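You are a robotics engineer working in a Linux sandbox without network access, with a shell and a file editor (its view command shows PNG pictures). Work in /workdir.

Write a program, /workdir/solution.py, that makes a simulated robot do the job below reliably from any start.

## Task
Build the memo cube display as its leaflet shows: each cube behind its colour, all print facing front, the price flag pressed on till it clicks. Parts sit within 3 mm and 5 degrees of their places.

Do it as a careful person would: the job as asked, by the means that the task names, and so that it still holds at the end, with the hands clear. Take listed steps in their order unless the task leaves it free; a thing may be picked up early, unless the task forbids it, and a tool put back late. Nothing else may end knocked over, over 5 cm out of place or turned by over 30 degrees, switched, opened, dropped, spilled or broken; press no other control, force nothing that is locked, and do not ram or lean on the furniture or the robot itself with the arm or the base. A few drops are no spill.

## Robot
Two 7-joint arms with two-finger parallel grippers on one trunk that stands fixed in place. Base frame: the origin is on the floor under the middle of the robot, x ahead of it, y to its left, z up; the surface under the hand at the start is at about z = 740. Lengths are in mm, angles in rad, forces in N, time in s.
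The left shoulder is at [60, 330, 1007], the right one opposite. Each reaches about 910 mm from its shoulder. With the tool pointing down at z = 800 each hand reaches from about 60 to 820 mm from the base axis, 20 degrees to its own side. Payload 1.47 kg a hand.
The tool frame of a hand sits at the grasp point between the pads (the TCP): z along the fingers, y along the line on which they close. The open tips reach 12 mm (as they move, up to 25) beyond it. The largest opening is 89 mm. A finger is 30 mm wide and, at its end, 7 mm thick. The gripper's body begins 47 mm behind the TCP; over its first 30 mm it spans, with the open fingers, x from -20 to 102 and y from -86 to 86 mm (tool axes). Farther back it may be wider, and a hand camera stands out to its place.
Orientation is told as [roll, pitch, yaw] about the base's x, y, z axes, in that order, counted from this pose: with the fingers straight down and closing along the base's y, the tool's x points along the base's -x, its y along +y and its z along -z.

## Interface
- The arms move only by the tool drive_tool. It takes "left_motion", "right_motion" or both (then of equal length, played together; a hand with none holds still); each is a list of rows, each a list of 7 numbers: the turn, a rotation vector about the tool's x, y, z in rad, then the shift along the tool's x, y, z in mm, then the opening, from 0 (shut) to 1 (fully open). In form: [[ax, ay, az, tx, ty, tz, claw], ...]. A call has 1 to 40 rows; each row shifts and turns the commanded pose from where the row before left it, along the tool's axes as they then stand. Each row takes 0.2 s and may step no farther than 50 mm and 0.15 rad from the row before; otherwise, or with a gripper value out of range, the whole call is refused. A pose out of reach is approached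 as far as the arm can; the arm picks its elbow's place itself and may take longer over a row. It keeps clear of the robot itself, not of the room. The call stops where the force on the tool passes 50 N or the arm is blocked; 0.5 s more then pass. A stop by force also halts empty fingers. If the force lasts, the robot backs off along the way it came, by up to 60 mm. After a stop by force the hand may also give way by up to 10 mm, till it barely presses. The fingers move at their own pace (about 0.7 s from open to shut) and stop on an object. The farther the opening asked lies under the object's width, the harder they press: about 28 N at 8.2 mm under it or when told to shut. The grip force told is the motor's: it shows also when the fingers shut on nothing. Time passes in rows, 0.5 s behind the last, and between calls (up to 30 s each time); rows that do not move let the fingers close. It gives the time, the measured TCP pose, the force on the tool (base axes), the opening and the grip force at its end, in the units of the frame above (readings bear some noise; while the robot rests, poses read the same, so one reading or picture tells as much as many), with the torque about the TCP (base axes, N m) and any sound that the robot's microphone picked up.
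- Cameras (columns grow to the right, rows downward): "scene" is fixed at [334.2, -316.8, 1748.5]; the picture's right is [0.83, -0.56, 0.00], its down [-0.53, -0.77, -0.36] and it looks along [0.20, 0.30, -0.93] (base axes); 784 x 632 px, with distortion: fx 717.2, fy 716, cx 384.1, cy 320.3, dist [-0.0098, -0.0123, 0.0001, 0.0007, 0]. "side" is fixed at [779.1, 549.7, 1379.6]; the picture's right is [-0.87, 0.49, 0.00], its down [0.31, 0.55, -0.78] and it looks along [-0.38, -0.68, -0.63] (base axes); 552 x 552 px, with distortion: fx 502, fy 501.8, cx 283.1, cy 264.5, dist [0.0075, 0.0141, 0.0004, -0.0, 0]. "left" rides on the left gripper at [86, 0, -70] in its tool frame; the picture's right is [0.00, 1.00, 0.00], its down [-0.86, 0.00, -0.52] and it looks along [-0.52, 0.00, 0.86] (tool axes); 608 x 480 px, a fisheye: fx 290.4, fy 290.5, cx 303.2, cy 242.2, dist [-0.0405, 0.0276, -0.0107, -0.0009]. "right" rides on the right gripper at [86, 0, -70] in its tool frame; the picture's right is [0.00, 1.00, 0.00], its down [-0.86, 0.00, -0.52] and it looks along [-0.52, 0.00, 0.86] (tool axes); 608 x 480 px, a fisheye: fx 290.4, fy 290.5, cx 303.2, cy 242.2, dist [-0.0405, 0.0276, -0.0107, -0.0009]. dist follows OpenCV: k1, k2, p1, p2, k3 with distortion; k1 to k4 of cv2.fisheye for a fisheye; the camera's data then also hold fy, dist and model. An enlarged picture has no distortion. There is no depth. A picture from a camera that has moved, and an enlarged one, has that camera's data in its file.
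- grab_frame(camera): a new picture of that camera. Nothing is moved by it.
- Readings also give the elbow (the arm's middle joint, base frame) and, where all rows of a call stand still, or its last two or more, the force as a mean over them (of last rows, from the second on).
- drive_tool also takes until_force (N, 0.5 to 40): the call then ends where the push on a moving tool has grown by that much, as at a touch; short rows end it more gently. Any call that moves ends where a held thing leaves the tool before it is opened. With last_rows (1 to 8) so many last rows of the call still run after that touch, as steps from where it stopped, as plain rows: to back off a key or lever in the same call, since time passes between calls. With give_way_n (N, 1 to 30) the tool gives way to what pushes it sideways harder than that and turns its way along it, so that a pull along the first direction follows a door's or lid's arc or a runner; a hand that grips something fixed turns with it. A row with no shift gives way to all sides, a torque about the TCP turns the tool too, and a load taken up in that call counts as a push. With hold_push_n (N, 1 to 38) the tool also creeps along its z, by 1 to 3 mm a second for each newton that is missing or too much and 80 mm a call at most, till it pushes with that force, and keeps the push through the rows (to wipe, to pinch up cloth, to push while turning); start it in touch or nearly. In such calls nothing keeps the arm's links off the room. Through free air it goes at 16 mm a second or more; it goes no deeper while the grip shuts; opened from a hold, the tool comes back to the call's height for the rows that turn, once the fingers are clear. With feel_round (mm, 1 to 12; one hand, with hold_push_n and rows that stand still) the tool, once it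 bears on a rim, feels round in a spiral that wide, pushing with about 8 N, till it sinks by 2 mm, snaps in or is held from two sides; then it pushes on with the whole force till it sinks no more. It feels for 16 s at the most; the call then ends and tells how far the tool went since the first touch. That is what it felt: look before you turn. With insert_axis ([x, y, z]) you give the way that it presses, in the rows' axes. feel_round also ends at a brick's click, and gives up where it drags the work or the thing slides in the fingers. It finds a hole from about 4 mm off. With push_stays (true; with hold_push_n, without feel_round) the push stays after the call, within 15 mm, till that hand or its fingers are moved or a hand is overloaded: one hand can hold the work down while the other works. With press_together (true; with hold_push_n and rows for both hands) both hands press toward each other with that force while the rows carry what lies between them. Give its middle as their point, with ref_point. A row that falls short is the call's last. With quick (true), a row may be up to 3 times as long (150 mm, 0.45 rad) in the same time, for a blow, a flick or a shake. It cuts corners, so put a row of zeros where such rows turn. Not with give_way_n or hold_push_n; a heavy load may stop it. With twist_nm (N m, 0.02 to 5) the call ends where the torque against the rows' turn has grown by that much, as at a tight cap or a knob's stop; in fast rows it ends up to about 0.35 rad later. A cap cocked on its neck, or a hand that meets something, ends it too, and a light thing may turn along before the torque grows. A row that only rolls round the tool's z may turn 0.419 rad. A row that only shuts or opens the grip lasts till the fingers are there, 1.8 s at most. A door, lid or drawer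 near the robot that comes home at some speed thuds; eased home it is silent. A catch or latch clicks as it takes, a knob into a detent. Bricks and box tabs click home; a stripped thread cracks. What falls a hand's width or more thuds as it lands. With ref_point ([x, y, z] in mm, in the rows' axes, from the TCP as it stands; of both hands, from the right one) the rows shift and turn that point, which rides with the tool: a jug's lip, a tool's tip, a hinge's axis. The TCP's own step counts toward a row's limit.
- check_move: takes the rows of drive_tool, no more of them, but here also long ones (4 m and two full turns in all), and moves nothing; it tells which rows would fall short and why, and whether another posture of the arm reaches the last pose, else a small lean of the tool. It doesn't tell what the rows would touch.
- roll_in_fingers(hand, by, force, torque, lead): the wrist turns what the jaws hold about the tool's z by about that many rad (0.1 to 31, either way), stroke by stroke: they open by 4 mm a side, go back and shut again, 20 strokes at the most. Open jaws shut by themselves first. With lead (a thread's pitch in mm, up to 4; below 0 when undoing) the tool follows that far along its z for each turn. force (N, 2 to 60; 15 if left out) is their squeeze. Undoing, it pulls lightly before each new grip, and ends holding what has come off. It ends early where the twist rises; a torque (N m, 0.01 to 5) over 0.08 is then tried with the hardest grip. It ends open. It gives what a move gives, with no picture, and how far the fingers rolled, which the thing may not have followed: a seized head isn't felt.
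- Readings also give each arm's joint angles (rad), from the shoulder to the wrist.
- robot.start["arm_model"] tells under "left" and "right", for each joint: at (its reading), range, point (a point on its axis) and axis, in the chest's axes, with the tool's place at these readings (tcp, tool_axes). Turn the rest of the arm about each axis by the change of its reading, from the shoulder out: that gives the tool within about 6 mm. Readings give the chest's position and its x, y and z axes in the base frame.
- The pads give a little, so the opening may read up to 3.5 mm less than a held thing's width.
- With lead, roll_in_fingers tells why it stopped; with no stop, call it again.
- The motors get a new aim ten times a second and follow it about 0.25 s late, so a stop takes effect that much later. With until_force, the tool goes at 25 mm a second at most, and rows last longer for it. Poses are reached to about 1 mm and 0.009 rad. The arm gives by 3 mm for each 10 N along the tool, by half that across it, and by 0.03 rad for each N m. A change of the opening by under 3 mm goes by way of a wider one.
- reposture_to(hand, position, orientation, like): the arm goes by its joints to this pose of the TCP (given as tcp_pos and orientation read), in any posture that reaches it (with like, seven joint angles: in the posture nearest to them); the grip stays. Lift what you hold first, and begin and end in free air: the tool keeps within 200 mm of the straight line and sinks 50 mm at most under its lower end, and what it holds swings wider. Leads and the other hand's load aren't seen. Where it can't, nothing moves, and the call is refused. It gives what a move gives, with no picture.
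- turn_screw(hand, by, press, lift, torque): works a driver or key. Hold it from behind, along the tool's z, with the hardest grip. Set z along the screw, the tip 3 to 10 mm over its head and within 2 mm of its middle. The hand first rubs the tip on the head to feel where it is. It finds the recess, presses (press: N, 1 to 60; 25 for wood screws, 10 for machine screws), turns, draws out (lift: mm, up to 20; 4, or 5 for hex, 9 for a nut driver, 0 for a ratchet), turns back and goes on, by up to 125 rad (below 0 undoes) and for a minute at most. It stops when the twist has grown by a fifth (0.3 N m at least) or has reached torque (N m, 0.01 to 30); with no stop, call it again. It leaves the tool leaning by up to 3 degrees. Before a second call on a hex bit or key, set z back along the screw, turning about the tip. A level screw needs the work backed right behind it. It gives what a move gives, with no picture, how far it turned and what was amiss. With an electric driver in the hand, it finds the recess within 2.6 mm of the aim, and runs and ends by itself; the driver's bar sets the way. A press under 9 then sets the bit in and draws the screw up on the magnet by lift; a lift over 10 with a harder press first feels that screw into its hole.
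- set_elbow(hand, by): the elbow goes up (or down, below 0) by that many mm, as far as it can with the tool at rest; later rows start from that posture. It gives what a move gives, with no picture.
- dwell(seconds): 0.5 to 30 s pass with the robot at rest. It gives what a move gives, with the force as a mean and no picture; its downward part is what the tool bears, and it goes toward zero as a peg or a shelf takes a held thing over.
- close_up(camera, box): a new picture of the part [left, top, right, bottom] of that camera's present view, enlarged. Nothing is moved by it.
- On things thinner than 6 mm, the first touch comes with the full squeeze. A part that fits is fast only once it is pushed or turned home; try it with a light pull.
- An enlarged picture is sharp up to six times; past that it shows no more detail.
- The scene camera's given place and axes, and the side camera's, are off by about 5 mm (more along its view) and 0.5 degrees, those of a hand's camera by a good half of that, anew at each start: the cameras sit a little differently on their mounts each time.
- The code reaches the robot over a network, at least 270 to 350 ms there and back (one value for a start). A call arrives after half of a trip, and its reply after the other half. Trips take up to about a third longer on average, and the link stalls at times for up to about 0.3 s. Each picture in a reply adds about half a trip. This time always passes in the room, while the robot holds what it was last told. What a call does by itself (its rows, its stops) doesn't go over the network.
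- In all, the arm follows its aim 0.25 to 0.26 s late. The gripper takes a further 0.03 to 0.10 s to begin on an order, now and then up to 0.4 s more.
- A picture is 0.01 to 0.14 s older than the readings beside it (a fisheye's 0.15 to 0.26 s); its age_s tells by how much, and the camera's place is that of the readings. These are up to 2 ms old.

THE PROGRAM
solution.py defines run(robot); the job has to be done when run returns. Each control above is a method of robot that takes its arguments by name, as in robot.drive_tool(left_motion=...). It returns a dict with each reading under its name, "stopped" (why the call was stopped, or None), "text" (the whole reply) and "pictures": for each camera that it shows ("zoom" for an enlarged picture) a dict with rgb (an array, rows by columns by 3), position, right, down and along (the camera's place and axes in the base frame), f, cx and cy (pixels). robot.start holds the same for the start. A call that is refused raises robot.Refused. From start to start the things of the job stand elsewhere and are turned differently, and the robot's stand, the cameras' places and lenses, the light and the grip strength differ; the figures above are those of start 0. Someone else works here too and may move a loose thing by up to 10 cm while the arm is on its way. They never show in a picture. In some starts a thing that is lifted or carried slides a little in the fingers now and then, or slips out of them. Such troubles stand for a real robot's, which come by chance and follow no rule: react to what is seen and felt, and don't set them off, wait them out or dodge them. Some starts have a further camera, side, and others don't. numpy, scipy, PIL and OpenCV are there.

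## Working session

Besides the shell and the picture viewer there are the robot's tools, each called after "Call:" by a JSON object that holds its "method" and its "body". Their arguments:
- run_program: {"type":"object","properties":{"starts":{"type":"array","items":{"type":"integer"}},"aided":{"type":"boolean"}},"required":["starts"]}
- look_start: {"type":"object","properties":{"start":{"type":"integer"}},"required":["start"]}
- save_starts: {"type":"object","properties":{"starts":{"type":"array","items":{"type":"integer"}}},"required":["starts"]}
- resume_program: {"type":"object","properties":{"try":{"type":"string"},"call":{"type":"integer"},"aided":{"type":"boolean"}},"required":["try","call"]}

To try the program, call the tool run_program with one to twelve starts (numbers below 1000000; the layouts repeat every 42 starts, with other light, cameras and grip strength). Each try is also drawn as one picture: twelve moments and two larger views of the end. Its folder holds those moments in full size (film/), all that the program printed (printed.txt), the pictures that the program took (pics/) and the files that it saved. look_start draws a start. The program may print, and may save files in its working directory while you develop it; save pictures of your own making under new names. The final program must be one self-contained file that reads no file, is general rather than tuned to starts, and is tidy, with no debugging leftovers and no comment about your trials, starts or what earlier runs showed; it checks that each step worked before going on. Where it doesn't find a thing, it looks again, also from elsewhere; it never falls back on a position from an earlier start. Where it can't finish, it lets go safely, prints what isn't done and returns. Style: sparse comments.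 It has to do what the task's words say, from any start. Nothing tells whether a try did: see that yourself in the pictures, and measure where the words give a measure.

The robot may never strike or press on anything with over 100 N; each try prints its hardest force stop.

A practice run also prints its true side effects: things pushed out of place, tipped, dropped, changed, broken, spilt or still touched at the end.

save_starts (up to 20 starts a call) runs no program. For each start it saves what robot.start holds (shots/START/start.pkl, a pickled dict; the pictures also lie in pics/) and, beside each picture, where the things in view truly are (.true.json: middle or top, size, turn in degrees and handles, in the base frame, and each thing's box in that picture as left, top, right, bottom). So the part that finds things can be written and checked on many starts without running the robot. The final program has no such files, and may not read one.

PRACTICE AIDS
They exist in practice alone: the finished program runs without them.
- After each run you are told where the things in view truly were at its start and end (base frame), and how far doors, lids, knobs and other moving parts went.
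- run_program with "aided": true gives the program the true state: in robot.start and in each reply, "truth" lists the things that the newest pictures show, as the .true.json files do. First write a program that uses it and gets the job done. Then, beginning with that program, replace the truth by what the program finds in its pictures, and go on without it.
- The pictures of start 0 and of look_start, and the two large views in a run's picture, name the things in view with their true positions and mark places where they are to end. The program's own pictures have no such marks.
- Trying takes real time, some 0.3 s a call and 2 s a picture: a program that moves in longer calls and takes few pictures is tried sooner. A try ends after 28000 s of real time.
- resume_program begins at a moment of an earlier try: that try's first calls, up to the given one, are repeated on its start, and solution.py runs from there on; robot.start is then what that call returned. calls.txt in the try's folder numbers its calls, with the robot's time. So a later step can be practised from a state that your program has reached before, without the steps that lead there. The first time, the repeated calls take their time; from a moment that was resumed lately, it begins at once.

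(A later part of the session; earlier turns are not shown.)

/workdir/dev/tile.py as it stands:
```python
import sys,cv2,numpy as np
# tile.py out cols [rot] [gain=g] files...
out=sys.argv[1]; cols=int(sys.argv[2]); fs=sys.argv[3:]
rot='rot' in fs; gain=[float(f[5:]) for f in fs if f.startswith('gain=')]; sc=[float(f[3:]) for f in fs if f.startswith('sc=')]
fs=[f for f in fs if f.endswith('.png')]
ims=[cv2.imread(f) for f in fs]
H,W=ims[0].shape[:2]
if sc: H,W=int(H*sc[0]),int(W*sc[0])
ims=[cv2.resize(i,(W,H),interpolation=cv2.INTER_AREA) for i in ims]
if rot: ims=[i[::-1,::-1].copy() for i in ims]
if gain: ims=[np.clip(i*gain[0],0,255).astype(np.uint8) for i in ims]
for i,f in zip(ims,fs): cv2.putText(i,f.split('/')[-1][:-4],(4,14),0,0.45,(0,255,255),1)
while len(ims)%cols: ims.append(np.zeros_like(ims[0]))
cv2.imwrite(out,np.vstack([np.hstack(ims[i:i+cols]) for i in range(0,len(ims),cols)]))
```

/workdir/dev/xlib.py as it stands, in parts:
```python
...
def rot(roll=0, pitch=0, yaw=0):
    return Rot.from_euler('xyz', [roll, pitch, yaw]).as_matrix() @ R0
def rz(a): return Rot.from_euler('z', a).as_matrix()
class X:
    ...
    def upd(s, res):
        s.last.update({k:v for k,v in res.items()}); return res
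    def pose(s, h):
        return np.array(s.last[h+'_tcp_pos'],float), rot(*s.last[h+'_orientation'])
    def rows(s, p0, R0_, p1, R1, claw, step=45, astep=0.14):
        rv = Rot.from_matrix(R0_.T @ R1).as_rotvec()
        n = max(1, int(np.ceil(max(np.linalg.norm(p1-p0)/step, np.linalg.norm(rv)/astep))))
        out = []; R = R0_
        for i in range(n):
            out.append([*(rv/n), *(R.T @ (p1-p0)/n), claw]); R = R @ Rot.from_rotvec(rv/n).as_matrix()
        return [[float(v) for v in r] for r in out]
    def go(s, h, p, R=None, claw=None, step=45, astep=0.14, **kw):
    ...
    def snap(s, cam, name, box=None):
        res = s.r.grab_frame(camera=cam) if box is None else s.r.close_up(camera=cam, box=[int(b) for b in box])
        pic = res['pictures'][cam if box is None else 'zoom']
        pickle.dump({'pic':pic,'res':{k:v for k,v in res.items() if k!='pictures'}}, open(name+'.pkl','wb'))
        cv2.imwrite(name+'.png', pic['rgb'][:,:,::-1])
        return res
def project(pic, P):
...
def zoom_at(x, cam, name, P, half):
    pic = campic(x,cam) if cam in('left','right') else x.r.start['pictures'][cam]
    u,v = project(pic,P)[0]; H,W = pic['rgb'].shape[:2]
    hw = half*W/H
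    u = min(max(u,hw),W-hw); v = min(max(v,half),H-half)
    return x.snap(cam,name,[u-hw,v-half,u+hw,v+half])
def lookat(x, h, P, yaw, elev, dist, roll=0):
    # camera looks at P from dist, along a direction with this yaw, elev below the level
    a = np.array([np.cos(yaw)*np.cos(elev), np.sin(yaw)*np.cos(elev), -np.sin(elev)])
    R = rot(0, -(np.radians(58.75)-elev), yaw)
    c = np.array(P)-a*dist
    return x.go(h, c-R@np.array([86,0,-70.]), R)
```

View /workdir/out/a.png

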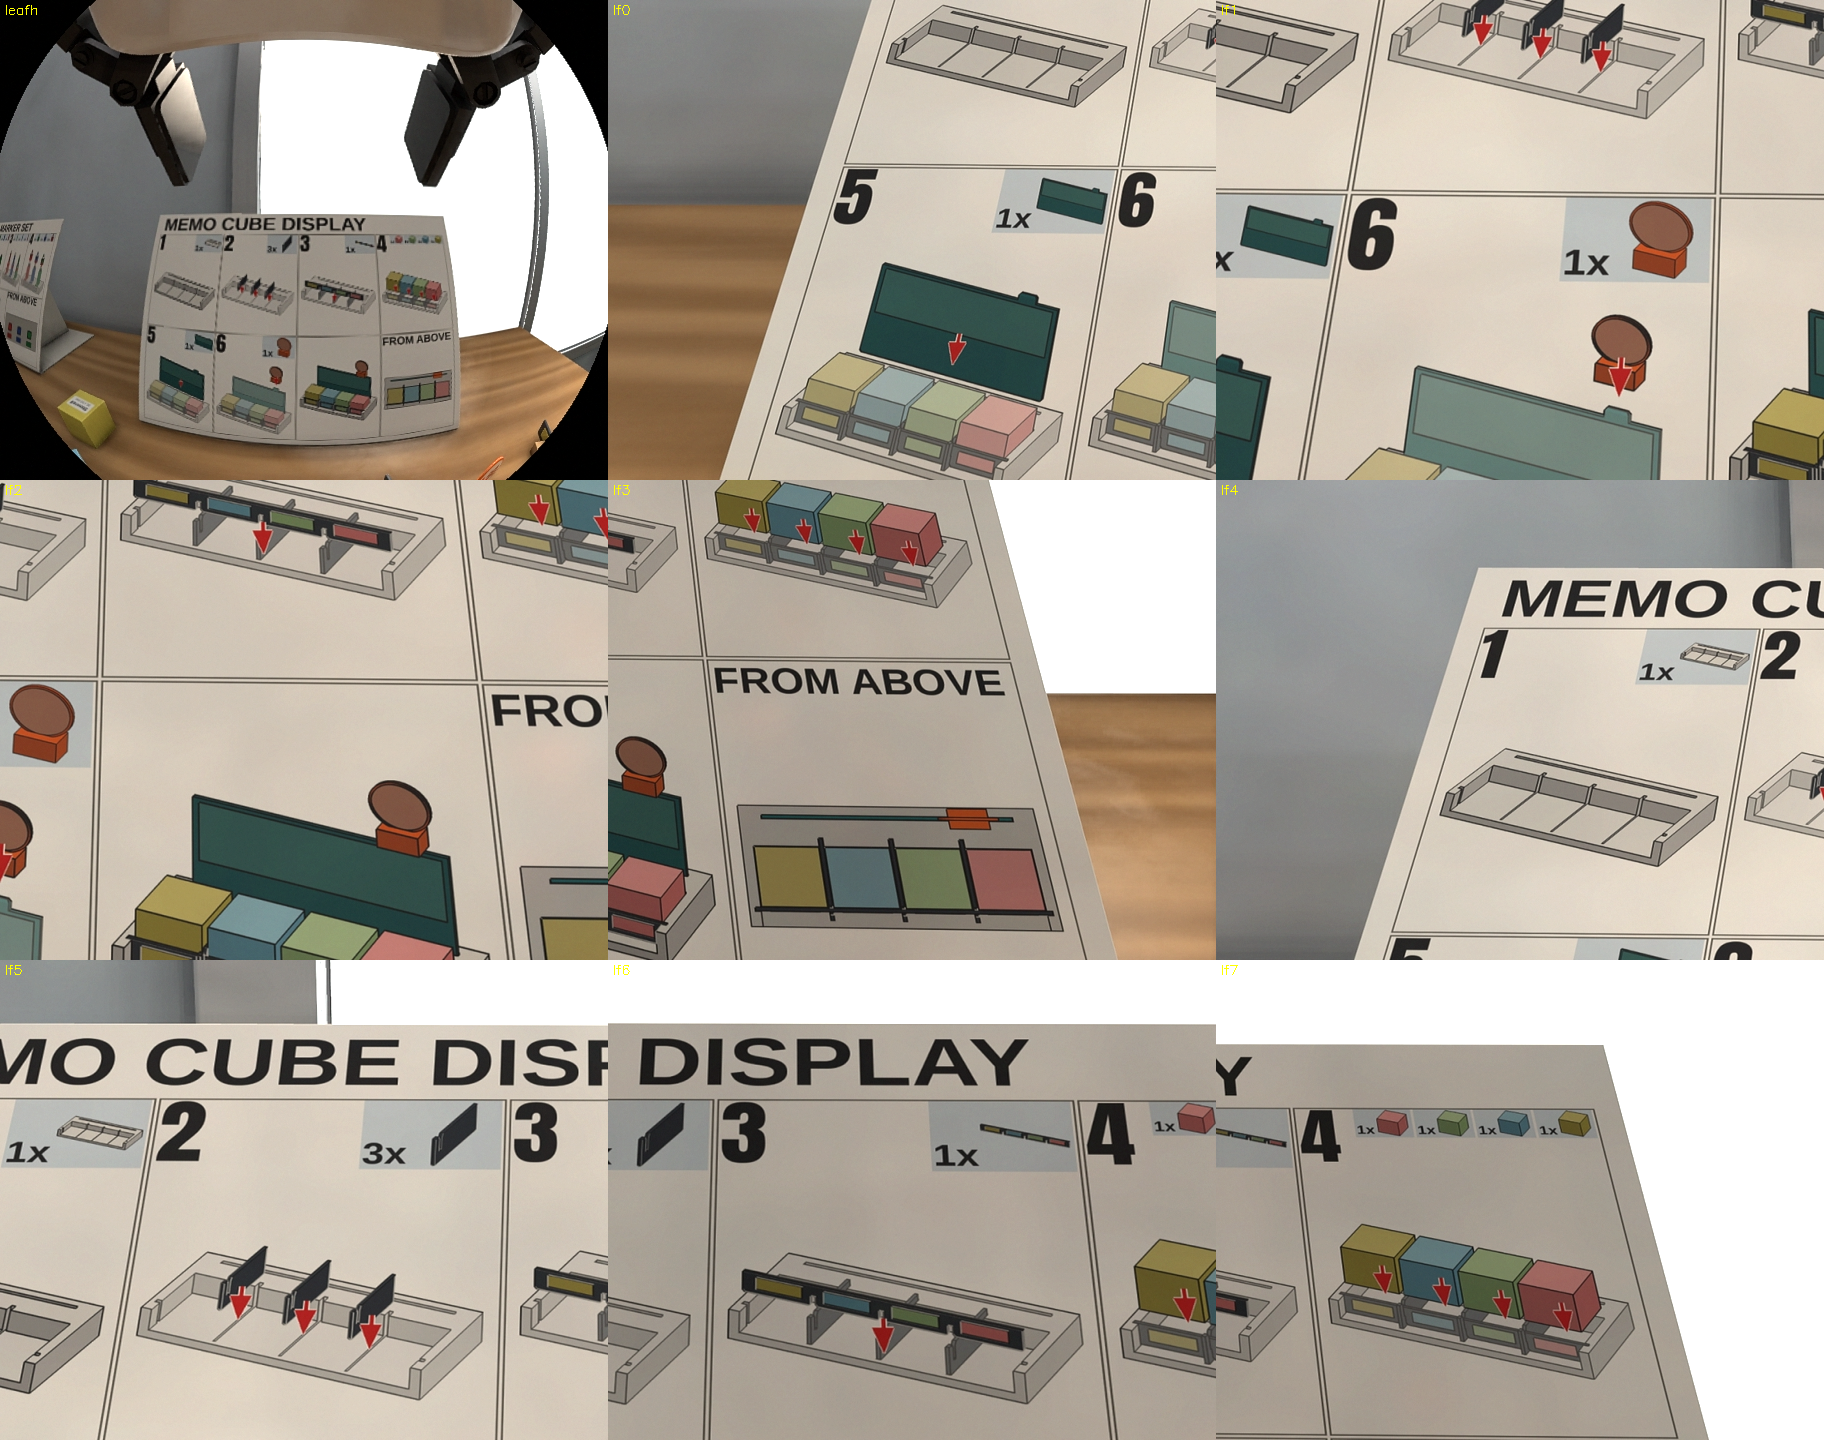

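View /workdir/out/b.png

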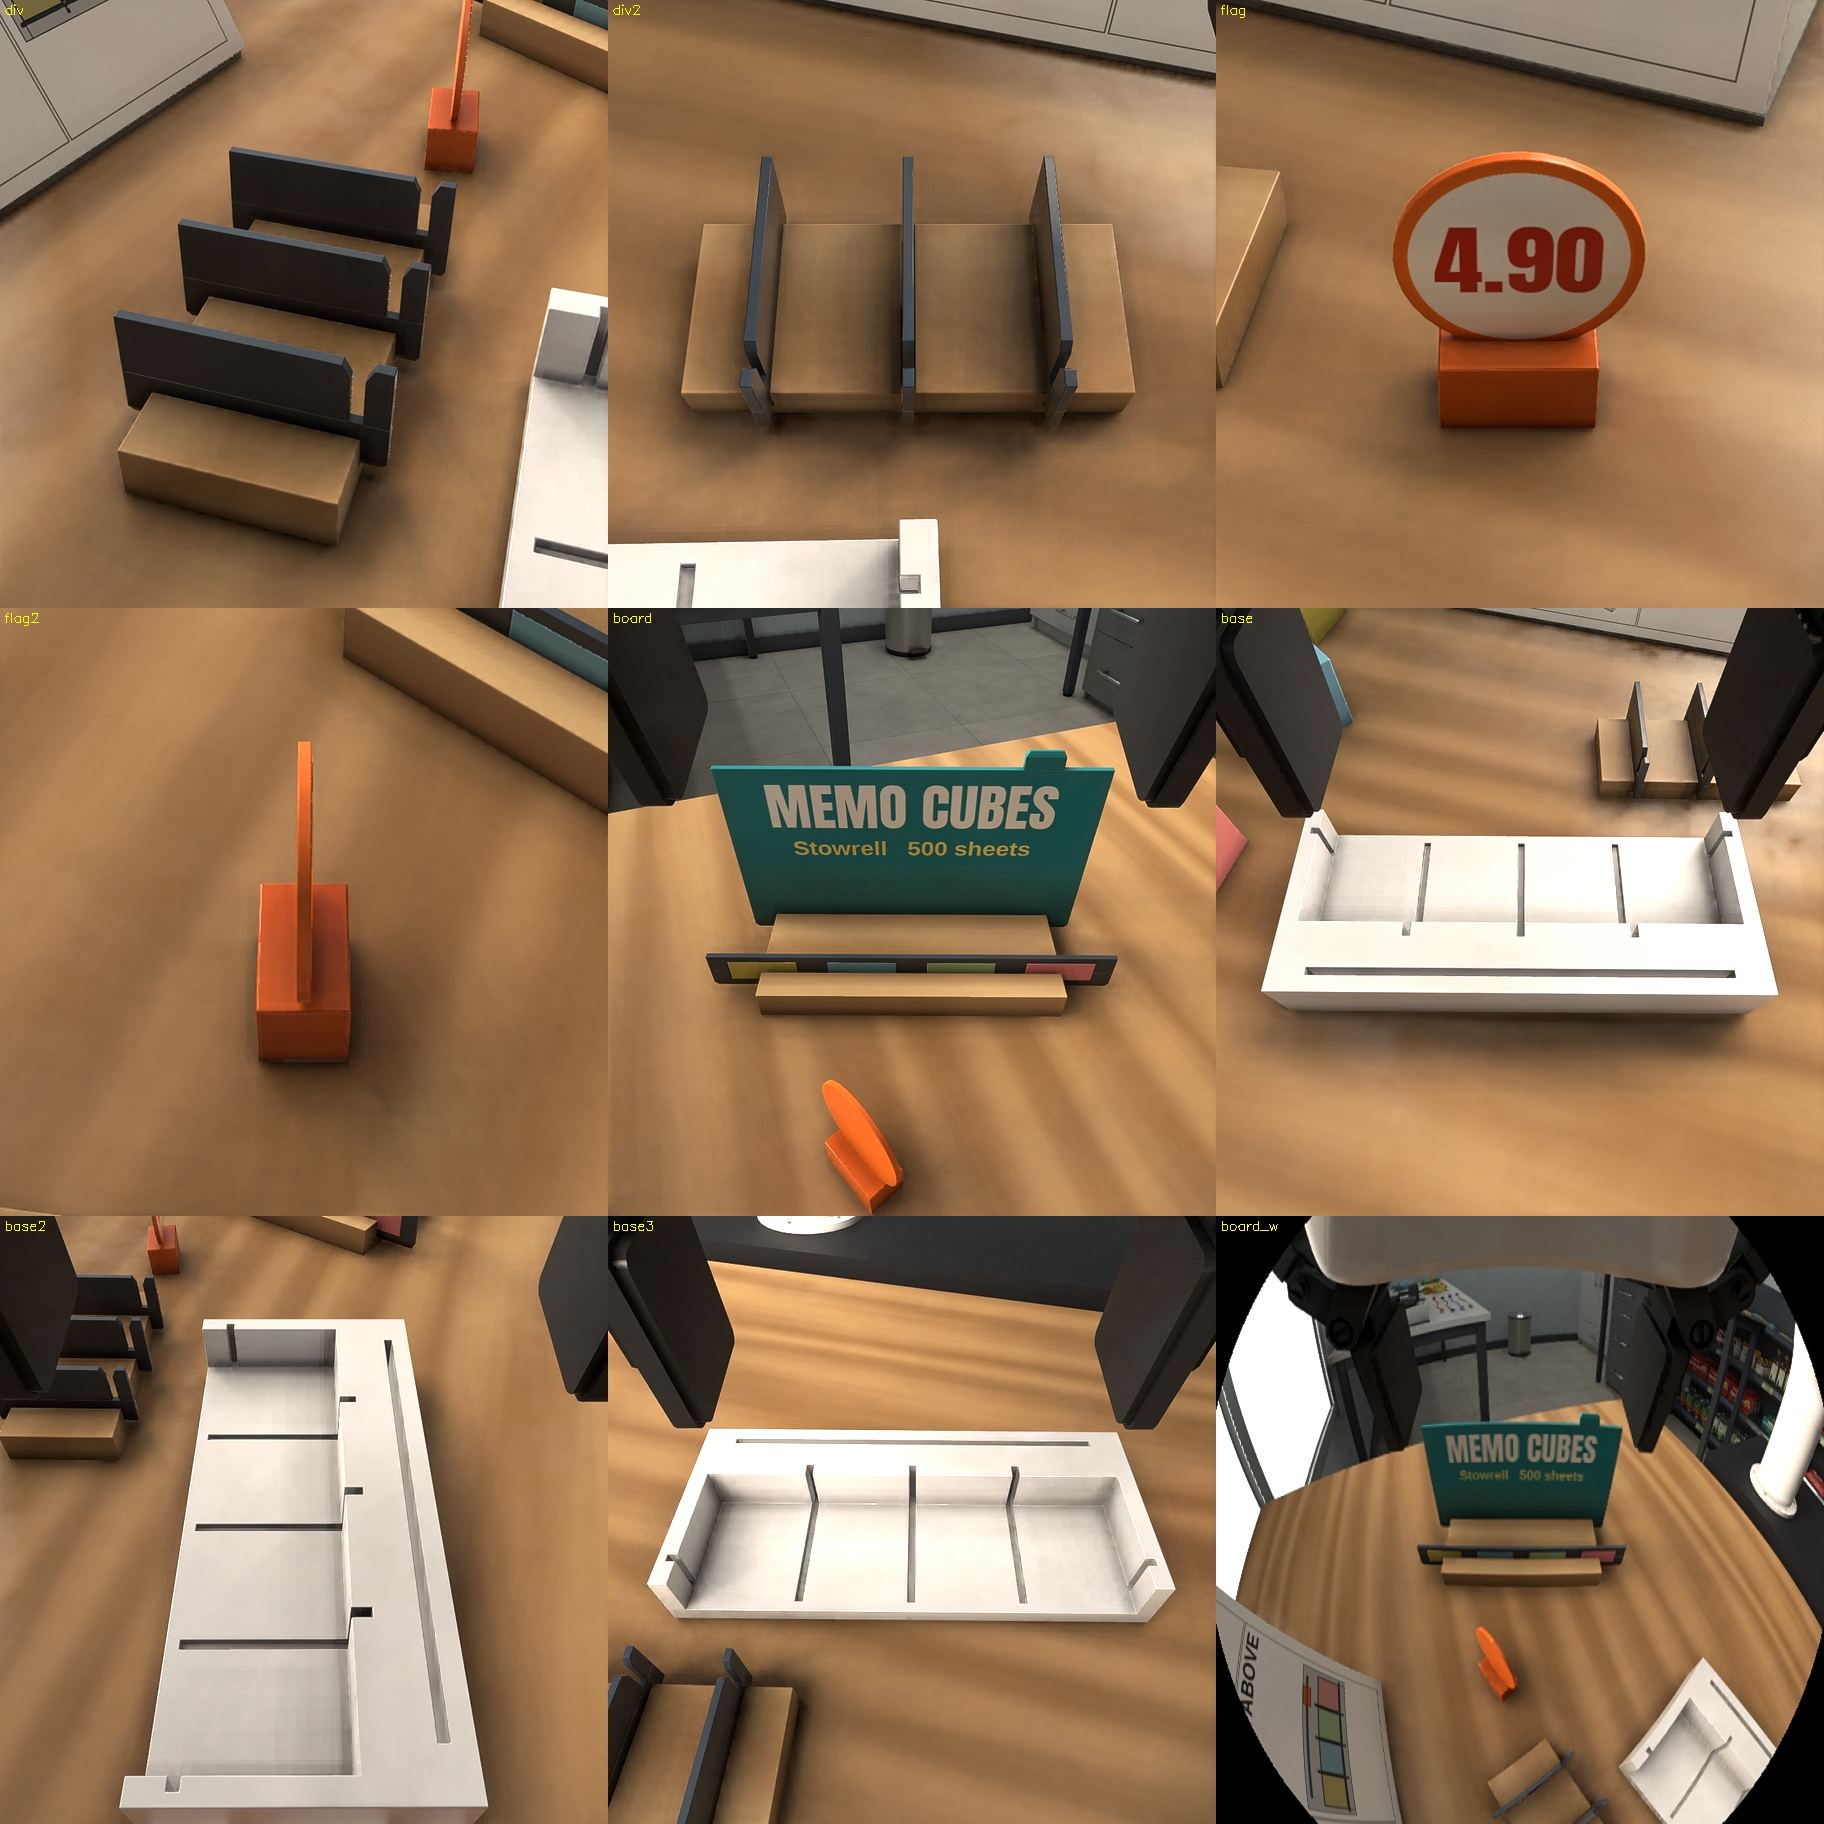

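```bash
cd /workdir; cat > dev/rect.py <<'E'
import sys; sys.path.insert(0,'/workdir/dev')
from xlib import *
def load(p): return pickle.load(open(p,'rb'))['pic']
def rect(pic, O, U, V, ur, vr, s=6, grid=10, gain=1):
    us=np.arange(ur[0],ur[1],1/s); vs=np.arange(vr[1],vr[0],-1/s)
    P=np.array(O)+us[None,:,None]*np.array(U)+vs[:,None,None]*np.array(V)
    uv=project(pic,P.reshape(-1,3)).reshape(len(vs),len(us),2).astype(np.float32)
    im=cv2.remap(pic['rgb'][:,:,::-1],uv[...,0],uv[...,1],cv2.INTER_CUBIC)
    im=np.clip(im*float(gain),0,255).astype(np.uint8)
    ov=im.copy()
    for g in range(int(np.ceil(ur[0]/grid))*grid,int(ur[1]),grid):
        x=int(round((g-ur[0])*s)); cv2.line(ov,(x,0),(x,len(vs)),(255,100,0),1); cv2.putText(im,str(g),(x+1,10),0,0.35,(0,0,255),1);cv2.putText(ov,str(g),(x+1,10),0,0.35,(0,0,255),1)
    for g in range(int(np.ceil(vr[0]/grid))*grid,int(vr[1]),grid):
        y=int(round((vr[1]-g)*s)); cv2.line(ov,(0,y),(len(us),y),(255,100,0),1); cv2.putText(im,str(g),(1,y-1),0,0.35,(0,0,255),1);cv2.putText(ov,str(g),(1,y-1),0,0.35,(0,0,255),1)
    return cv2.addWeighted(im,0.7,ov,0.3,0)
if __name__=='__main__':
    R=rz(np.radians(104)); D='runs/006_start0/'
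    a=rect(load(D+'base2.pkl'),[488,-96,775],R[:,0],R[:,1],(-125,125),(-60,60))
    b=rect(load(D+'base3.pkl'),np.array([488,-96,740])-52.5*R[:,1],R[:,0],[0,0,1],(-125,125),(-5,45))
    c=rect(load(D+'base3.pkl'),[488,-96,752],R[:,0],R[:,1],(-125,125),(-60,30))
    cv2.imwrite('out/a.png',np.vstack([a,b,c]))
E
python3 dev/rect.py
```

```text
(no output)
```

View /workdir/out/a.png

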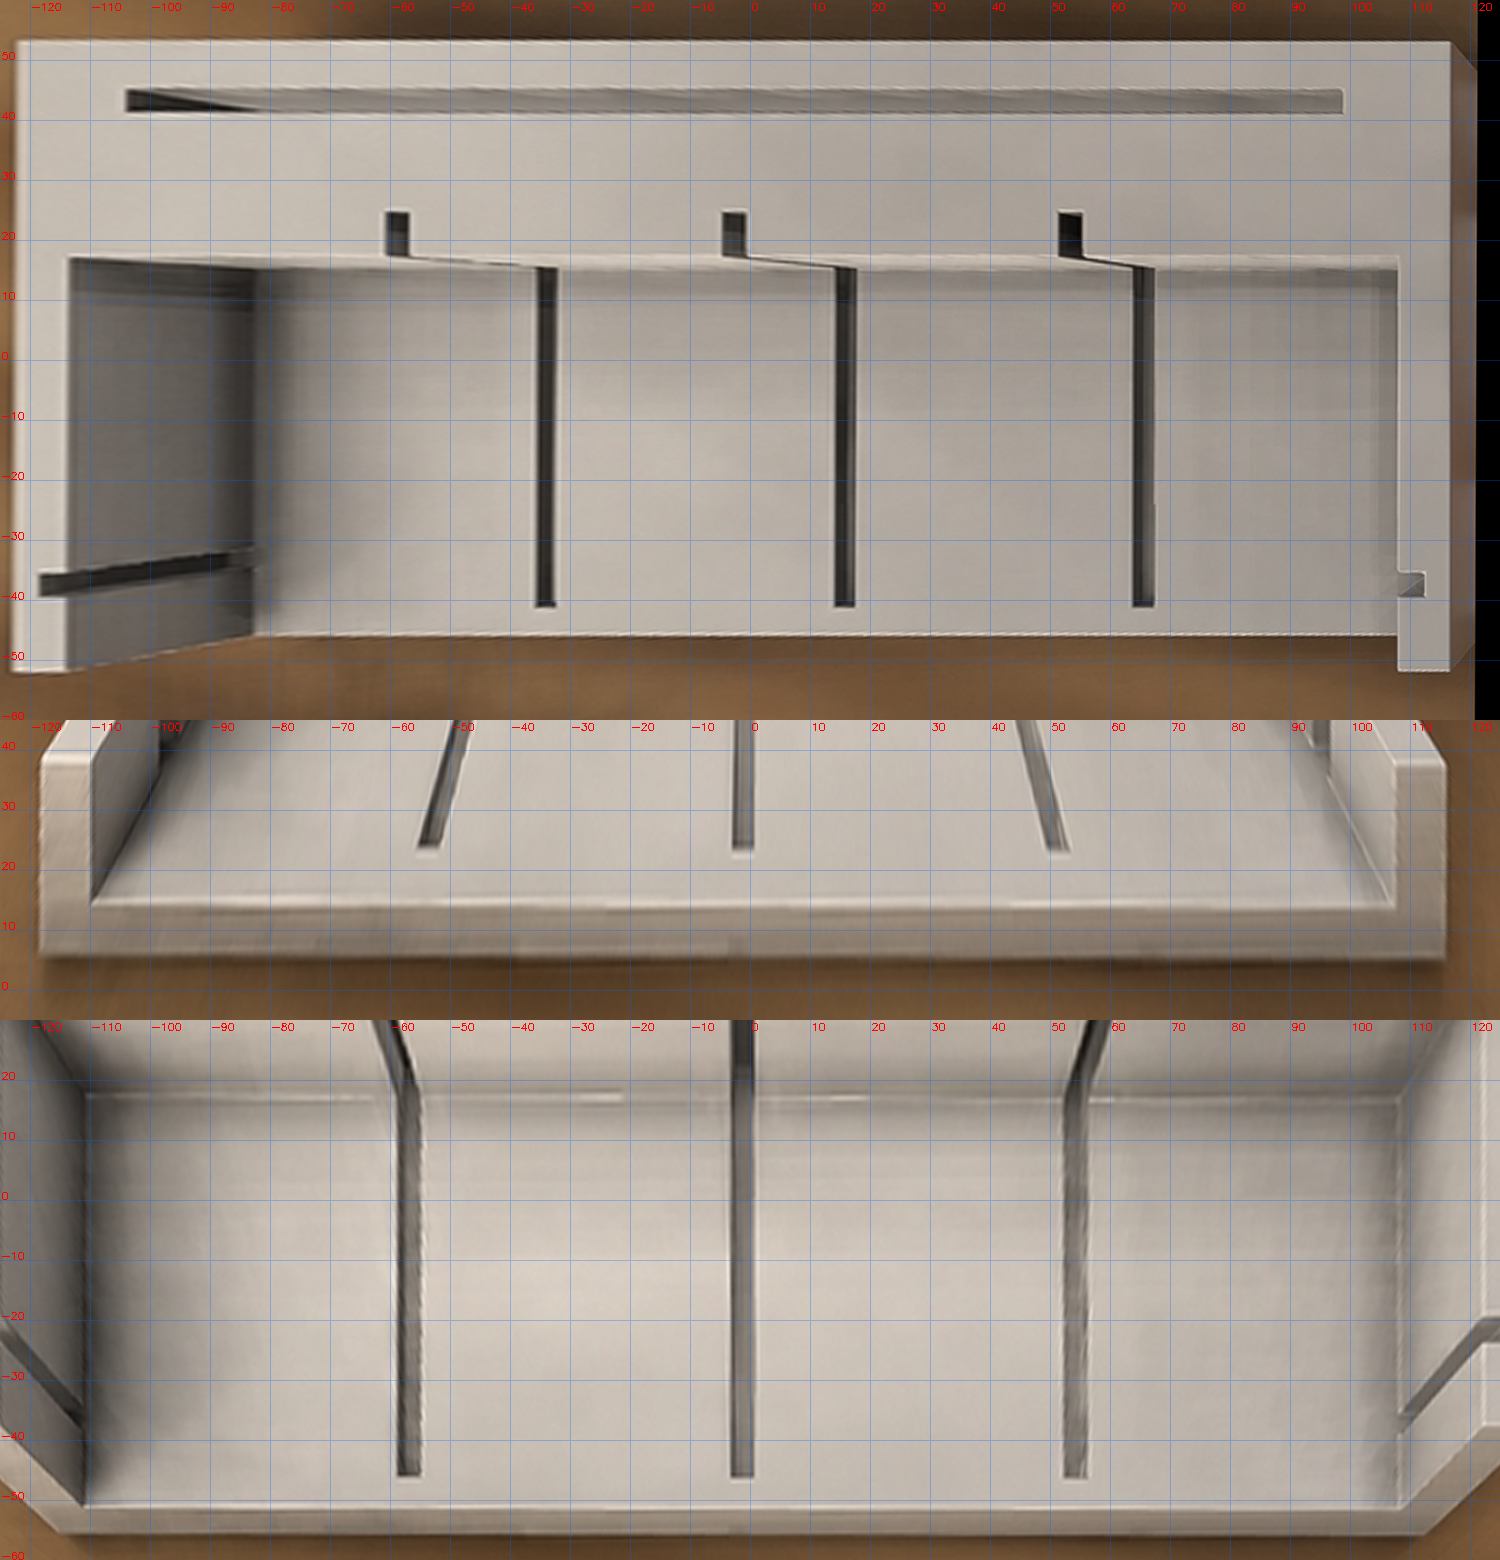

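```bash
cd /workdir; cat > dev/e1.py <<'E'
def err(x,h,p,R):
    q,Rq=x.pose(h); return np.round(q-p,2), np.round(Rot.from_matrix(Rq@R.T).as_rotvec(),4)
def run(robot):
    x = X(robot)
    x.go('left',[300,450,1050])
    for p,R in [(np.array([488,-96,850.]),rot(0,0,0.25)),(np.array([520,-40,830.]),rot(0,0,-1.5))]:
        x.go('right',p,R); print(err(x,'right',p,R))
        x.upd(robot.dwell(seconds=1)); print('dwell',err(x,'right',p,R))
        for i in range(5):
            q,Rq=x.pose('right')
            x.upd(robot.drive_tool(right_motion=x.rows(q,Rq,p,R,1))); print('corr',err(x,'right',p,R), x.last['time_s'])
        for i in range(8):
            x.upd(robot.drive_tool(right_motion=[[0,0,0,0,0.2 if i<4 else -0.2,0,1]])); print('y',err(x,'right',p,R))
        for i in range(8):
            x.upd(robot.drive_tool(right_motion=[[0,0,0.002 if i<4 else -0.002,0,0,0,1]])); print('yaw',err(x,'right',p,R))
        for i in range(8):
            x.upd(robot.drive_tool(right_motion=[[0,0,0,0,0,4,1]])); print('z',err(x,'right',p,R))
    P=[488,-96,760]
    for i,(yaw,el,dist,half) in enumerate([(14,1.02,200,130),(104,1.02,200,110),(-76,1.02,200,110),(-166,1.02,200,130),(-30,1.4,300,110),(-120,0.8,200,130)]):
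        lookat(x,'right',P,np.radians(yaw),el,dist)
        x.snap('right','cal%d_w'%i)
        zoom_at(x,'right','cal%d'%i,P,half)
    x.go('right',[450,-100,1000],rot(0,0,0),claw=0.0)
    lookat(x,'left',[450,-100,1060],-np.pi/2,0.15,380)
    zoom_at(x,'left','g0',[450,-100,1060],100)
    x.go('right',[450,-100,1000],rot(0,0,-np.pi/2),claw=0.0)
    zoom_at(x,'left','g1',[450,-100,1060],100)
    x.snap('right','self0')
    x.go('right',[450,-100,1000],rot(0,0,-np.pi/2),claw=0.2); x.go('right',[450,-100,1000],rot(0,0,-np.pi/2),claw=0.2)
    zoom_at(x,'left','g2',[450,-100,1060],100)
    x.snap('right','self1')
    x.go('right',[450,-100,1000],rot(0,0,-np.pi/2),claw=0.75); x.go('right',[450,-100,1000],rot(0,0,-np.pi/2),claw=0.75)
    zoom_at(x,'left','g3',[450,-100,1060],100)
    x.go('right',[350,-400,1050],rot(0,0,0))
    x.go('left',[450,200,1050],rot(0,0,0))
    for i,(P,yaw,el) in enumerate([([474,107,775],0,1.3),([474,107,775],-2.3,0.8),([606,95,775],0.3,0.8)]):
        lookat(x,'left',P,yaw,el,230)
        zoom_at(x,'left','cube%d'%i,P,60)
E
cat dev/xlib.py dev/e1.py > solution.py
```

```text
(no output)
```

Call:
{"method": "run_program", "body": {"starts": [0], "aided": true}}

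```text
start 0: the program ran to its end; ended at 138 s after 102 calls; force stops 0; side effects: none; picture: runs/007_start0/film.png
truly, at the start (base frame, mm): display base middle [488.0, -96.0, 757.0], turned 104.0 degrees; divider middle [621.0, -138.0, 762.0], turned -77.0 degrees; divider middle [630.0, -177.0, 762.0], turned -77.0 degrees; divider middle [639.0, -216.0, 762.0], turned -77.0 degrees; front fence middle [581.0, -393.0, 758.0], turned 159.0 degrees; header board middle [565.0, -435.0, 808.0], turned 159.0 degrees; memo cube middle [710.0, 145.0, 765.0], turned 85.0 degrees; memo cube middle [606.0, 95.0, 765.0], turned -124.0 degrees; memo cube middle [510.0, 209.0, 765.0], turned 12.0 degrees; memo cube middle [474.0, 107.0, 765.0], turned -90.0 degrees; price flag middle [637.0, -303.0, 772.0], turned -69.0 degrees; marker cap middle [505.0, 270.0, 756.0], turned -90.0 degrees; board holder middle [572.0, -415.0, 749.0], turned 159.0 degrees; nib holder middle [575.0, 270.0, 766.0], turned -90.0 degrees; divider holder middle [630.0, -177.0, 748.0], turned -77.0 degrees; marker cap middle [505.0, 330.0, 756.0], turned -90.0 degrees
truly, at the end (base frame, mm): display base middle [488.0, -96.0, 757.0], turned 104.0 degrees; divider middle [621.0, -138.0, 762.0], turned -77.0 degrees; divider middle [630.0, -177.0, 762.0], turned -77.0 degrees; divider middle [639.0, -216.0, 762.0], turned -77.0 degrees; front fence middle [581.0, -393.0, 758.0], turned 159.0 degrees; header board middle [565.0, -435.0, 808.0], turned 159.0 degrees; memo cube middle [710.0, 145.0, 765.0], turned 85.0 degrees; memo cube middle [606.0, 95.0, 765.0], turned -124.0 degrees; memo cube middle [510.0, 209.0, 765.0], turned 12.0 degrees; memo cube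 middle [474.0, 107.0, 765.0], turned -90.0 degrees; price flag middle [637.0, -303.0, 772.0], turned -69.0 degrees; nib holder middle [575.0, 270.0, 766.0], turned -90.0 degrees; marker cap middle [505.0, 270.0, 756.0], turned -90.0 degrees; ink cartridge middle [665.0, 285.0, 803.0], turned -90.0 degrees; nib holder middle [575.0, 330.0, 766.0], turned -90.0 degrees; marker cap middle [505.0, 330.0, 756.0], turned -90.0 degrees
 [482.7 -77.7 861. ] aerr 0.006 None t 85.6 F [-0.9, 0.6, 0.1] w 88.9 J [2.524, -1.604, -1.295, 1.986, -1.487, 1.84, -0.436]
right go [505.8 -91.6 860.9] got [505.9 -91.8 860.8] aerr 0.005 None t 89.9 F [0.9, 0.4, -0.7] w 88.9 J [2.496, -1.553, -1.328, 1.932, -1.459, 1.792, 1.054]
right go [491.  -97.7 959. ] got [490.5 -98.  959.3] aerr 0.003 None t 95.3 F [-0.4, 0.2, 0.5] w 88.9 J [2.616, -1.655, -1.031, 1.639, -1.203, 2.063, -1.332]
right go [507.9 -61.5 854.5] got [508.5 -61.3 855.1] aerr 0.006 None t 99.6 F [0.5, 0.4, -0.6] w 88.9 J [2.777, -1.48, -1.384, 1.637, -1.408, 1.972, 0.264]
right go [ 450 -100 1000] got [ 450.4 -100.6  998.9] aerr 0.007 None t 104.7 F [0.5, 0.0, 0.3] w 0.0 J [2.588, -1.532, -0.965, 1.909, -1.304, 2.117, -1.703]
left go [ 450.   166.9 1138. ] got [ 423.6  211.2 1127.9] aerr 0.280 None t 108.7 F [-0.4, 0.2, 0.1] w 89.0 J [2.45, -2.018, -0.347, 2.117, -1.213, 2.07, -3.056]
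right go [ 450 -100 1000] got [ 449.6  -99.9 1000.8] aerr 0.008 None t 112.4 F [-0.2, -0.6, 0.4] w 0.0 J [2.51, -1.382, -1.058, 1.906, -1.194, 1.983, -0.166]
right go [ 450 -100 1000] got [ 450.2 -100.3  999.2] aerr 0.003 None t 114.9 F [0.1, 0.5, 0.7] w 17.9 J [2.501, -1.389, -1.058, 1.916, -1.201, 1.974, -0.169]
right go [ 450 -100 1000] got [ 450.3 -100.  1000.4] aerr 0.003 None t 115.9 F [0.3, -0.7, 0.1] w 17.9 J [2.503, -1.388, -1.056, 1.915, -1.199, 1.976, -0.171]
right go [ 450 -100 1000] got [ 449.4  -99.6 1000.2] aerr 0.003 None t 118.5 F [-0.1, 0.2, -0.2] w 67.2 J [2.503, -1.388, -1.056, 1.916, -1.197, 1.974, -0.168]
right go [ 450 -100 1000] got [ 450.  -100.2 1000.2] aerr 0.006 None t 119.5 F [-0.2, -0.3, 0.5] w 67.2 J [2.506, -1.382, -1.059, 1.908, -1.194, 1.977, -0.171]
right go [ 350 -400 1050] got [ 349.4 -400.4 1048.5] aerr 0.011 None t 123.2 F [0.6, 0.3, 0.1] w 67.2 J [2.08, -1.838, -0.438, 2.154, -1.009, 2.632, -1.894]
left go [ 450  200 1050] got [ 451.5  199.1 1048.4] aerr 0.005 None t 127.0 F [-0.1, -0.6, 1.2] w 89.0 J [2.442, -1.557, -0.784, 1.906, -1.237, 2.292, -1.805]
left go [476.3 107.  905.9] got [478.3 110.3 905.1] aerr 0.004 None t 129.3 F [0.5, -0.1, -0.6] w 89.0 J [2.606, -1.672, -1.126, 1.745, -1.307, 2.112, -1.822]
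left go [514.5 152.3 891. ] got [496.1 131.3 896.6] aerr 1.125 None t 133.4 F [0.1, -0.9, 0.8] w 89.0 J [2.595, -1.881, -0.972, 1.855, -1.545, 2.225, -3.054]
left go [547.9  77.  891. ] got [547.8  77.  891.1] aerr 0.001 None t 136.9 F [0.0, 0.1, -0.5] w 89.0 J [2.599, -1.564, -1.258, 1.901, -1.695, 1.88, -1.538]
```

```bash
cd /workdir; R=$(ls -d runs/* | tail -1); echo $R; cut -c1-150 $R/printed.txt; python3 dev/tile.py out/b.png 3 rot gain=1.3 $R/g?.png $R/cube?.png $R/self0.png $R/cal0.png
```

```text
runs/007_start0
left go [ 300  450 1050] got [ 300.5  448.1 1048.6] aerr 0.000 None t 3.1 F [0.4, 0.4, 0.3] w 89.0 J [0.724, -1.098, -0.668, 2.372, -0.593, 1.731, -2.
right go [488. -96. 850.] got [486.9 -95.6 848.2] aerr 0.009 None t 5.2 F [0.1, -0.5, -0.5] w 88.9 J [2.527, -0.555, -1.929, 2.096, -0.653, 0.953, -2.
(array([-1.1,  0.4, -1.8]), array([-0.0056,  0.0058,  0.003 ]))
dwell (array([-1.2,  0.8, -1.4]), array([-0.0012,  0.0007,  0.003 ]))
corr (array([-0.6,  0. ,  0.5]), array([-0.0024,  0.0014,  0.    ])) 8.1
corr (array([1.5, 0. , 0.4]), array([ 0.0063, -0.0046, -0.006 ])) 9.2
corr (array([-0.1, -0.3,  0.2]), array([-0.0024,  0.0014,  0.003 ])) 10.2
corr (array([ 0. , -0.3,  0.2]), array([-0.0024,  0.0014,  0.003 ])) 11.2
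corr (array([ 0. , -0.3,  0.2]), array([-0.0024,  0.0015, -0.006 ])) 12.3
y (array([ 0. , -0.3,  0.2]), array([-0.0024,  0.0015, -0.006 ]))
y (array([ 0. , -0.3,  0.2]), array([-0.0024,  0.0015, -0.006 ]))
y (array([ 0. , -0.3,  0.2]), array([-0.0024,  0.0015, -0.006 ]))
y (array([ 0. , -0.3,  0.2]), array([-0.0024,  0.0015, -0.006 ]))
y (array([0.6, 0.4, 0.4]), array([-0.0024,  0.0015, -0.006 ]))
y (array([0.6, 0.5, 0.4]), array([-0.0024,  0.0015, -0.006 ]))
y (array([ 0.9, -0.8,  0.5]), array([-0.0024,  0.0015, -0.006 ]))
y (array([ 0.9, -0.8,  0.5]), array([-0.0024,  0.0015, -0.006 ]))
yaw (array([ 0.9, -0.8,  0.5]), array([-0.0024,  0.0015, -0.006 ]))
yaw (array([ 0.9, -0.8,  0.5]), array([-0.0024,  0.0015, -0.006 ]))
yaw (array([ 0.9, -0.8,  0.5]), array([-0.0024,  0.0015, -0.006 ]))
yaw (array([ 0.9, -0.8,  0.5]), array([-0.0024,  0.0015, -0.006 ]))
yaw (array([ 0.9, -0.8,  0.5]), array([-0.0024,  0.0015, -0.006 ]))
yaw (array([ 0.9, -0.8,  0.5]), array([-0.0024,  0.0015, -0.006 ]))
yaw (array([ 0.9, -0.8,  0.5]), array([-0.0024,  0.0015, -0.006 ]))
yaw (array([-0.2, -0.3,  0.3]), array([-0.0024,  0.0015, -0.006 ]))
z (array([ 0.1, -0.1, -4.2]), array([-0.0024,  0.0015, -0.006 ]))
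z (array([ 0.1, -0.3, -7.4]), array([-0.0024,  0.0015, -0.006 ]))
z (array([  0.4,   0.1, -11.1]), array([-0.0024,  0.0014, -0.004 ]))
z (array([ -0.2,   0.2, -16. ]), array([-0.0024,  0.0014, -0.004 ]))
z (array([ -0.1,   0.1, -19.2]), array([-0.0024,  0.0015, -0.006 ]))
z (array([  0. ,   0.3, -23.6]), array([-0.0024,  0.0015, -0.006 ]))
z (array([ -0.5,   0.5, -27.8]), array([-0.0024,  0.0015, -0.006 ]))
z (array([ -1. ,   0. , -32.4]), array([-0.0024,  0.0014, -0.004 ]))
right go [520. -40. 830.] got [521.5 -39.4 831.9] aerr 0.003 None t 40.7 F [-0.2, -0.6, -0.4] w 88.9 J [2.862, -0.661, -2.164, 1.871, -0.66, 0.972, -0
(array([1.5, 0.6, 1.9]), array([0.003 , 0.0002, 0.001 ]))
dwell (array([1.4, 0.5, 2. ]), array([0.004 , 0.0003, 0.004 ]))
corr (array([-0.5,  0. , -0.2]), array([ 0.004 ,  0.0003, -0.004 ])) 43.7
corr (array([ 0.2, -0.7, -0.5]), array([-0.0088, -0.0026, -0.005 ])) 44.8
corr (array([ 0.9, -0.2,  0.8]), array([0.003 , 0.0002, 0.005 ])) 45.8
corr (array([-0.5, -0.3, -0.2]), array([0.003 , 0.0002, 0.005 ])) 46.8
corr (array([-0.5, -0.2, -0.2]), array([ 0.003 ,  0.0002, -0.004 ])) 47.8
y (array([-0.5, -0.2, -0.2]), array([ 0.003 ,  0.0002, -0.004 ]))
y (array([ 0. ,  0.6, -0.2]), array([ 0.003 ,  0.0002, -0.004 ]))
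y (array([ 0.1,  0.6, -0.1]), array([ 0.003 ,  0.0002, -0.004 ]))
y (array([ 0.1,  0.6, -0.1]), array([ 0.003 ,  0.0002, -0.004 ]))
y (array([ 0.1,  0.6, -0.1]), array([ 0.003 ,  0.0002, -0.004 ]))
y (array([ 0.1,  0.6, -0.1]), array([ 0.003 ,  0.0002, -0.004 ]))
y (array([ 0.1,  0.6, -0.1]), array([ 0.003 ,  0.0002, -0.004 ]))
y (array([-0.8,  0.3,  0. ]), array([ 0.003 ,  0.0002, -0.004 ]))
yaw (array([-0.7,  0.3, -0.3]), array([ 0.003 ,  0.0002, -0.004 ]))
yaw (array([-0.7,  0.3, -0.3]), array([ 0.003 ,  0.0002, -0.004 ]))
yaw (array([-0.5,  1.1, -0.4]), array([ 0.003 ,  0.0002, -0.013 ]))
yaw (array([-0.7,  0.2, -0.3]), array([ 0.003 ,  0.0002, -0.013 ]))
yaw (array([-0.8,  0.3, -0.3]), array([ 0.003 ,  0.0002, -0.013 ]))
yaw (array([-0.7,  0.3,  0.5]), array([ 0.003 ,  0.0002, -0.013 ]))
yaw (array([-0.6,  0.4, -0.6]), array([ 0.004 ,  0.0003, -0.005 ]))
yaw (array([-0.6,  0.4, -0.6]), array([ 0.004 ,  0.0003, -0.005 ]))
z (array([-0.7,  0.5, -4.1]), array([ 0.004 ,  0.0003, -0.005 ]))
z (array([-0.6,  0.5, -8.1]), array([ 0.004 ,  0.0003, -0.005 ]))
z (array([ -0.1,   0.3, -12.1]), array([ 0.004 ,  0.0003, -0.005 ]))
z (array([ -0.2,   0.4, -16. ]), array([ 0.004 ,  0.0003, -0.005 ]))
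z (array([ -0.9,   1. , -20.7]), array([ 0.004 ,  0.0003, -0.003 ]))
z (array([ -0.1,   0.9, -24.1]), array([ 0.004 ,  0.0003, -0.005 ]))
z (array([  0.1,   0.6, -27.3]), array([ 0.004 ,  0.0003, -0.005 ]))
z (array([  0. ,   0.9, -31.9]), array([ 0.004 ,  0.0003, -0.005 ]))
right go [ 470.2 -100.4  860.9] got [ 468.8 -100.3  860.7] aerr 0.006 None t 76.2 F [0.2, 1.3, 0.3] w 88.9 J [2.34, -0.778, -1.658, 2.142, -0.901, 1.1
right go [ 492.4 -113.8  860.9] got [ 485.6 -109.8  860. ] aerr 0.557 None t 79.8 F [-0.4, 0.6, 0.0] w 88.9 J [2.463, -1.733, -1.222, 2.04, -1.56, 1.9
right go [483.6 -78.2 860.9] got [482.7 -77.7 861. ] aerr 0.006 None t 85.6 F [-0.9, 0.6, 0.1] w 88.9 J [2.524, -1.604, -1.295, 1.986, -1.487, 1.84, -
right go [505.8 -91.6 860.9] got [505.9 -91.8 860.8] aerr 0.005 None t 89.9 F [0.9, 0.4, -0.7] w 88.9 J [2.496, -1.553, -1.328, 1.932, -1.459, 1.792, 
right go [491.  -97.7 959. ] got [490.5 -98.  959.3] aerr 0.003 None t 95.3 F [-0.4, 0.2, 0.5] w 88.9 J [2.616, -1.655, -1.031, 1.639, -1.203, 2.063, 
right go [507.9 -61.5 854.5] got [508.5 -61.3 855.1] aerr 0.006 None t 99.6 F [0.5, 0.4, -0.6] w 88.9 J [2.777, -1.48, -1.384, 1.637, -1.408, 1.972, 0
right go [ 450 -100 1000] got [ 450.4 -100.6  998.9] aerr 0.007 None t 104.7 F [0.5, 0.0, 0.3] w 0.0 J [2.588, -1.532, -0.965, 1.909, -1.304, 2.117, -
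left go [ 450.   166.9 1138. ] got [ 423.6  211.2 1127.9] aerr 0.280 None t 108.7 F [-0.4, 0.2, 0.1] w 89.0 J [2.45, -2.018, -0.347, 2.117, -1.213, 2.
right go [ 450 -100 1000] got [ 449.6  -99.9 1000.8] aerr 0.008 None t 112.4 F [-0.2, -0.6, 0.4] w 0.0 J [2.51, -1.382, -1.058, 1.906, -1.194, 1.983, 
right go [ 450 -100 1000] got [ 450.2 -100.3  999.2] aerr 0.003 None t 114.9 F [0.1, 0.5, 0.7] w 17.9 J [2.501, -1.389, -1.058, 1.916, -1.201, 1.974, 
right go [ 450 -100 1000] got [ 450.3 -100.  1000.4] aerr 0.003 None t 115.9 F [0.3, -0.7, 0.1] w 17.9 J [2.503, -1.388, -1.056, 1.915, -1.199, 1.976,
right go [ 450 -100 1000] got [ 449.4  -99.6 1000.2] aerr 0.003 None t 118.5 F [-0.1, 0.2, -0.2] w 67.2 J [2.503, -1.388, -1.056, 1.916, -1.197, 1.974
right go [ 450 -100 1000] got [ 450.  -100.2 1000.2] aerr 0.006 None t 119.5 F [-0.2, -0.3, 0.5] w 67.2 J [2.506, -1.382, -1.059, 1.908, -1.194, 1.977
right go [ 350 -400 1050] got [ 349.4 -400.4 1048.5] aerr 0.011 None t 123.2 F [0.6, 0.3, 0.1] w 67.2 J [2.08, -1.838, -0.438, 2.154, -1.009, 2.632, -
left go [ 450  200 1050] got [ 451.5  199.1 1048.4] aerr 0.005 None t 127.0 F [-0.1, -0.6, 1.2] w 89.0 J [2.442, -1.557, -0.784, 1.906, -1.237, 2.292,
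left go [476.3 107.  905.9] got [478.3 110.3 905.1] aerr 0.004 None t 129.3 F [0.5, -0.1, -0.6] w 89.0 J [2.606, -1.672, -1.126, 1.745, -1.307, 2.112,
left go [514.5 152.3 891. ] got [496.1 131.3 896.6] aerr 1.125 None t 133.4 F [0.1, -0.9, 0.8] w 89.0 J [2.595, -1.881, -0.972, 1.855, -1.545, 2.225, 
left go [547.9  77.  891. ] got [547.8  77.  891.1] aerr 0.001 None t 136.9 F [0.0, 0.1, -0.5] w 89.0 J [2.599, -1.564, -1.258, 1.901, -1.695, 1.88, -
```

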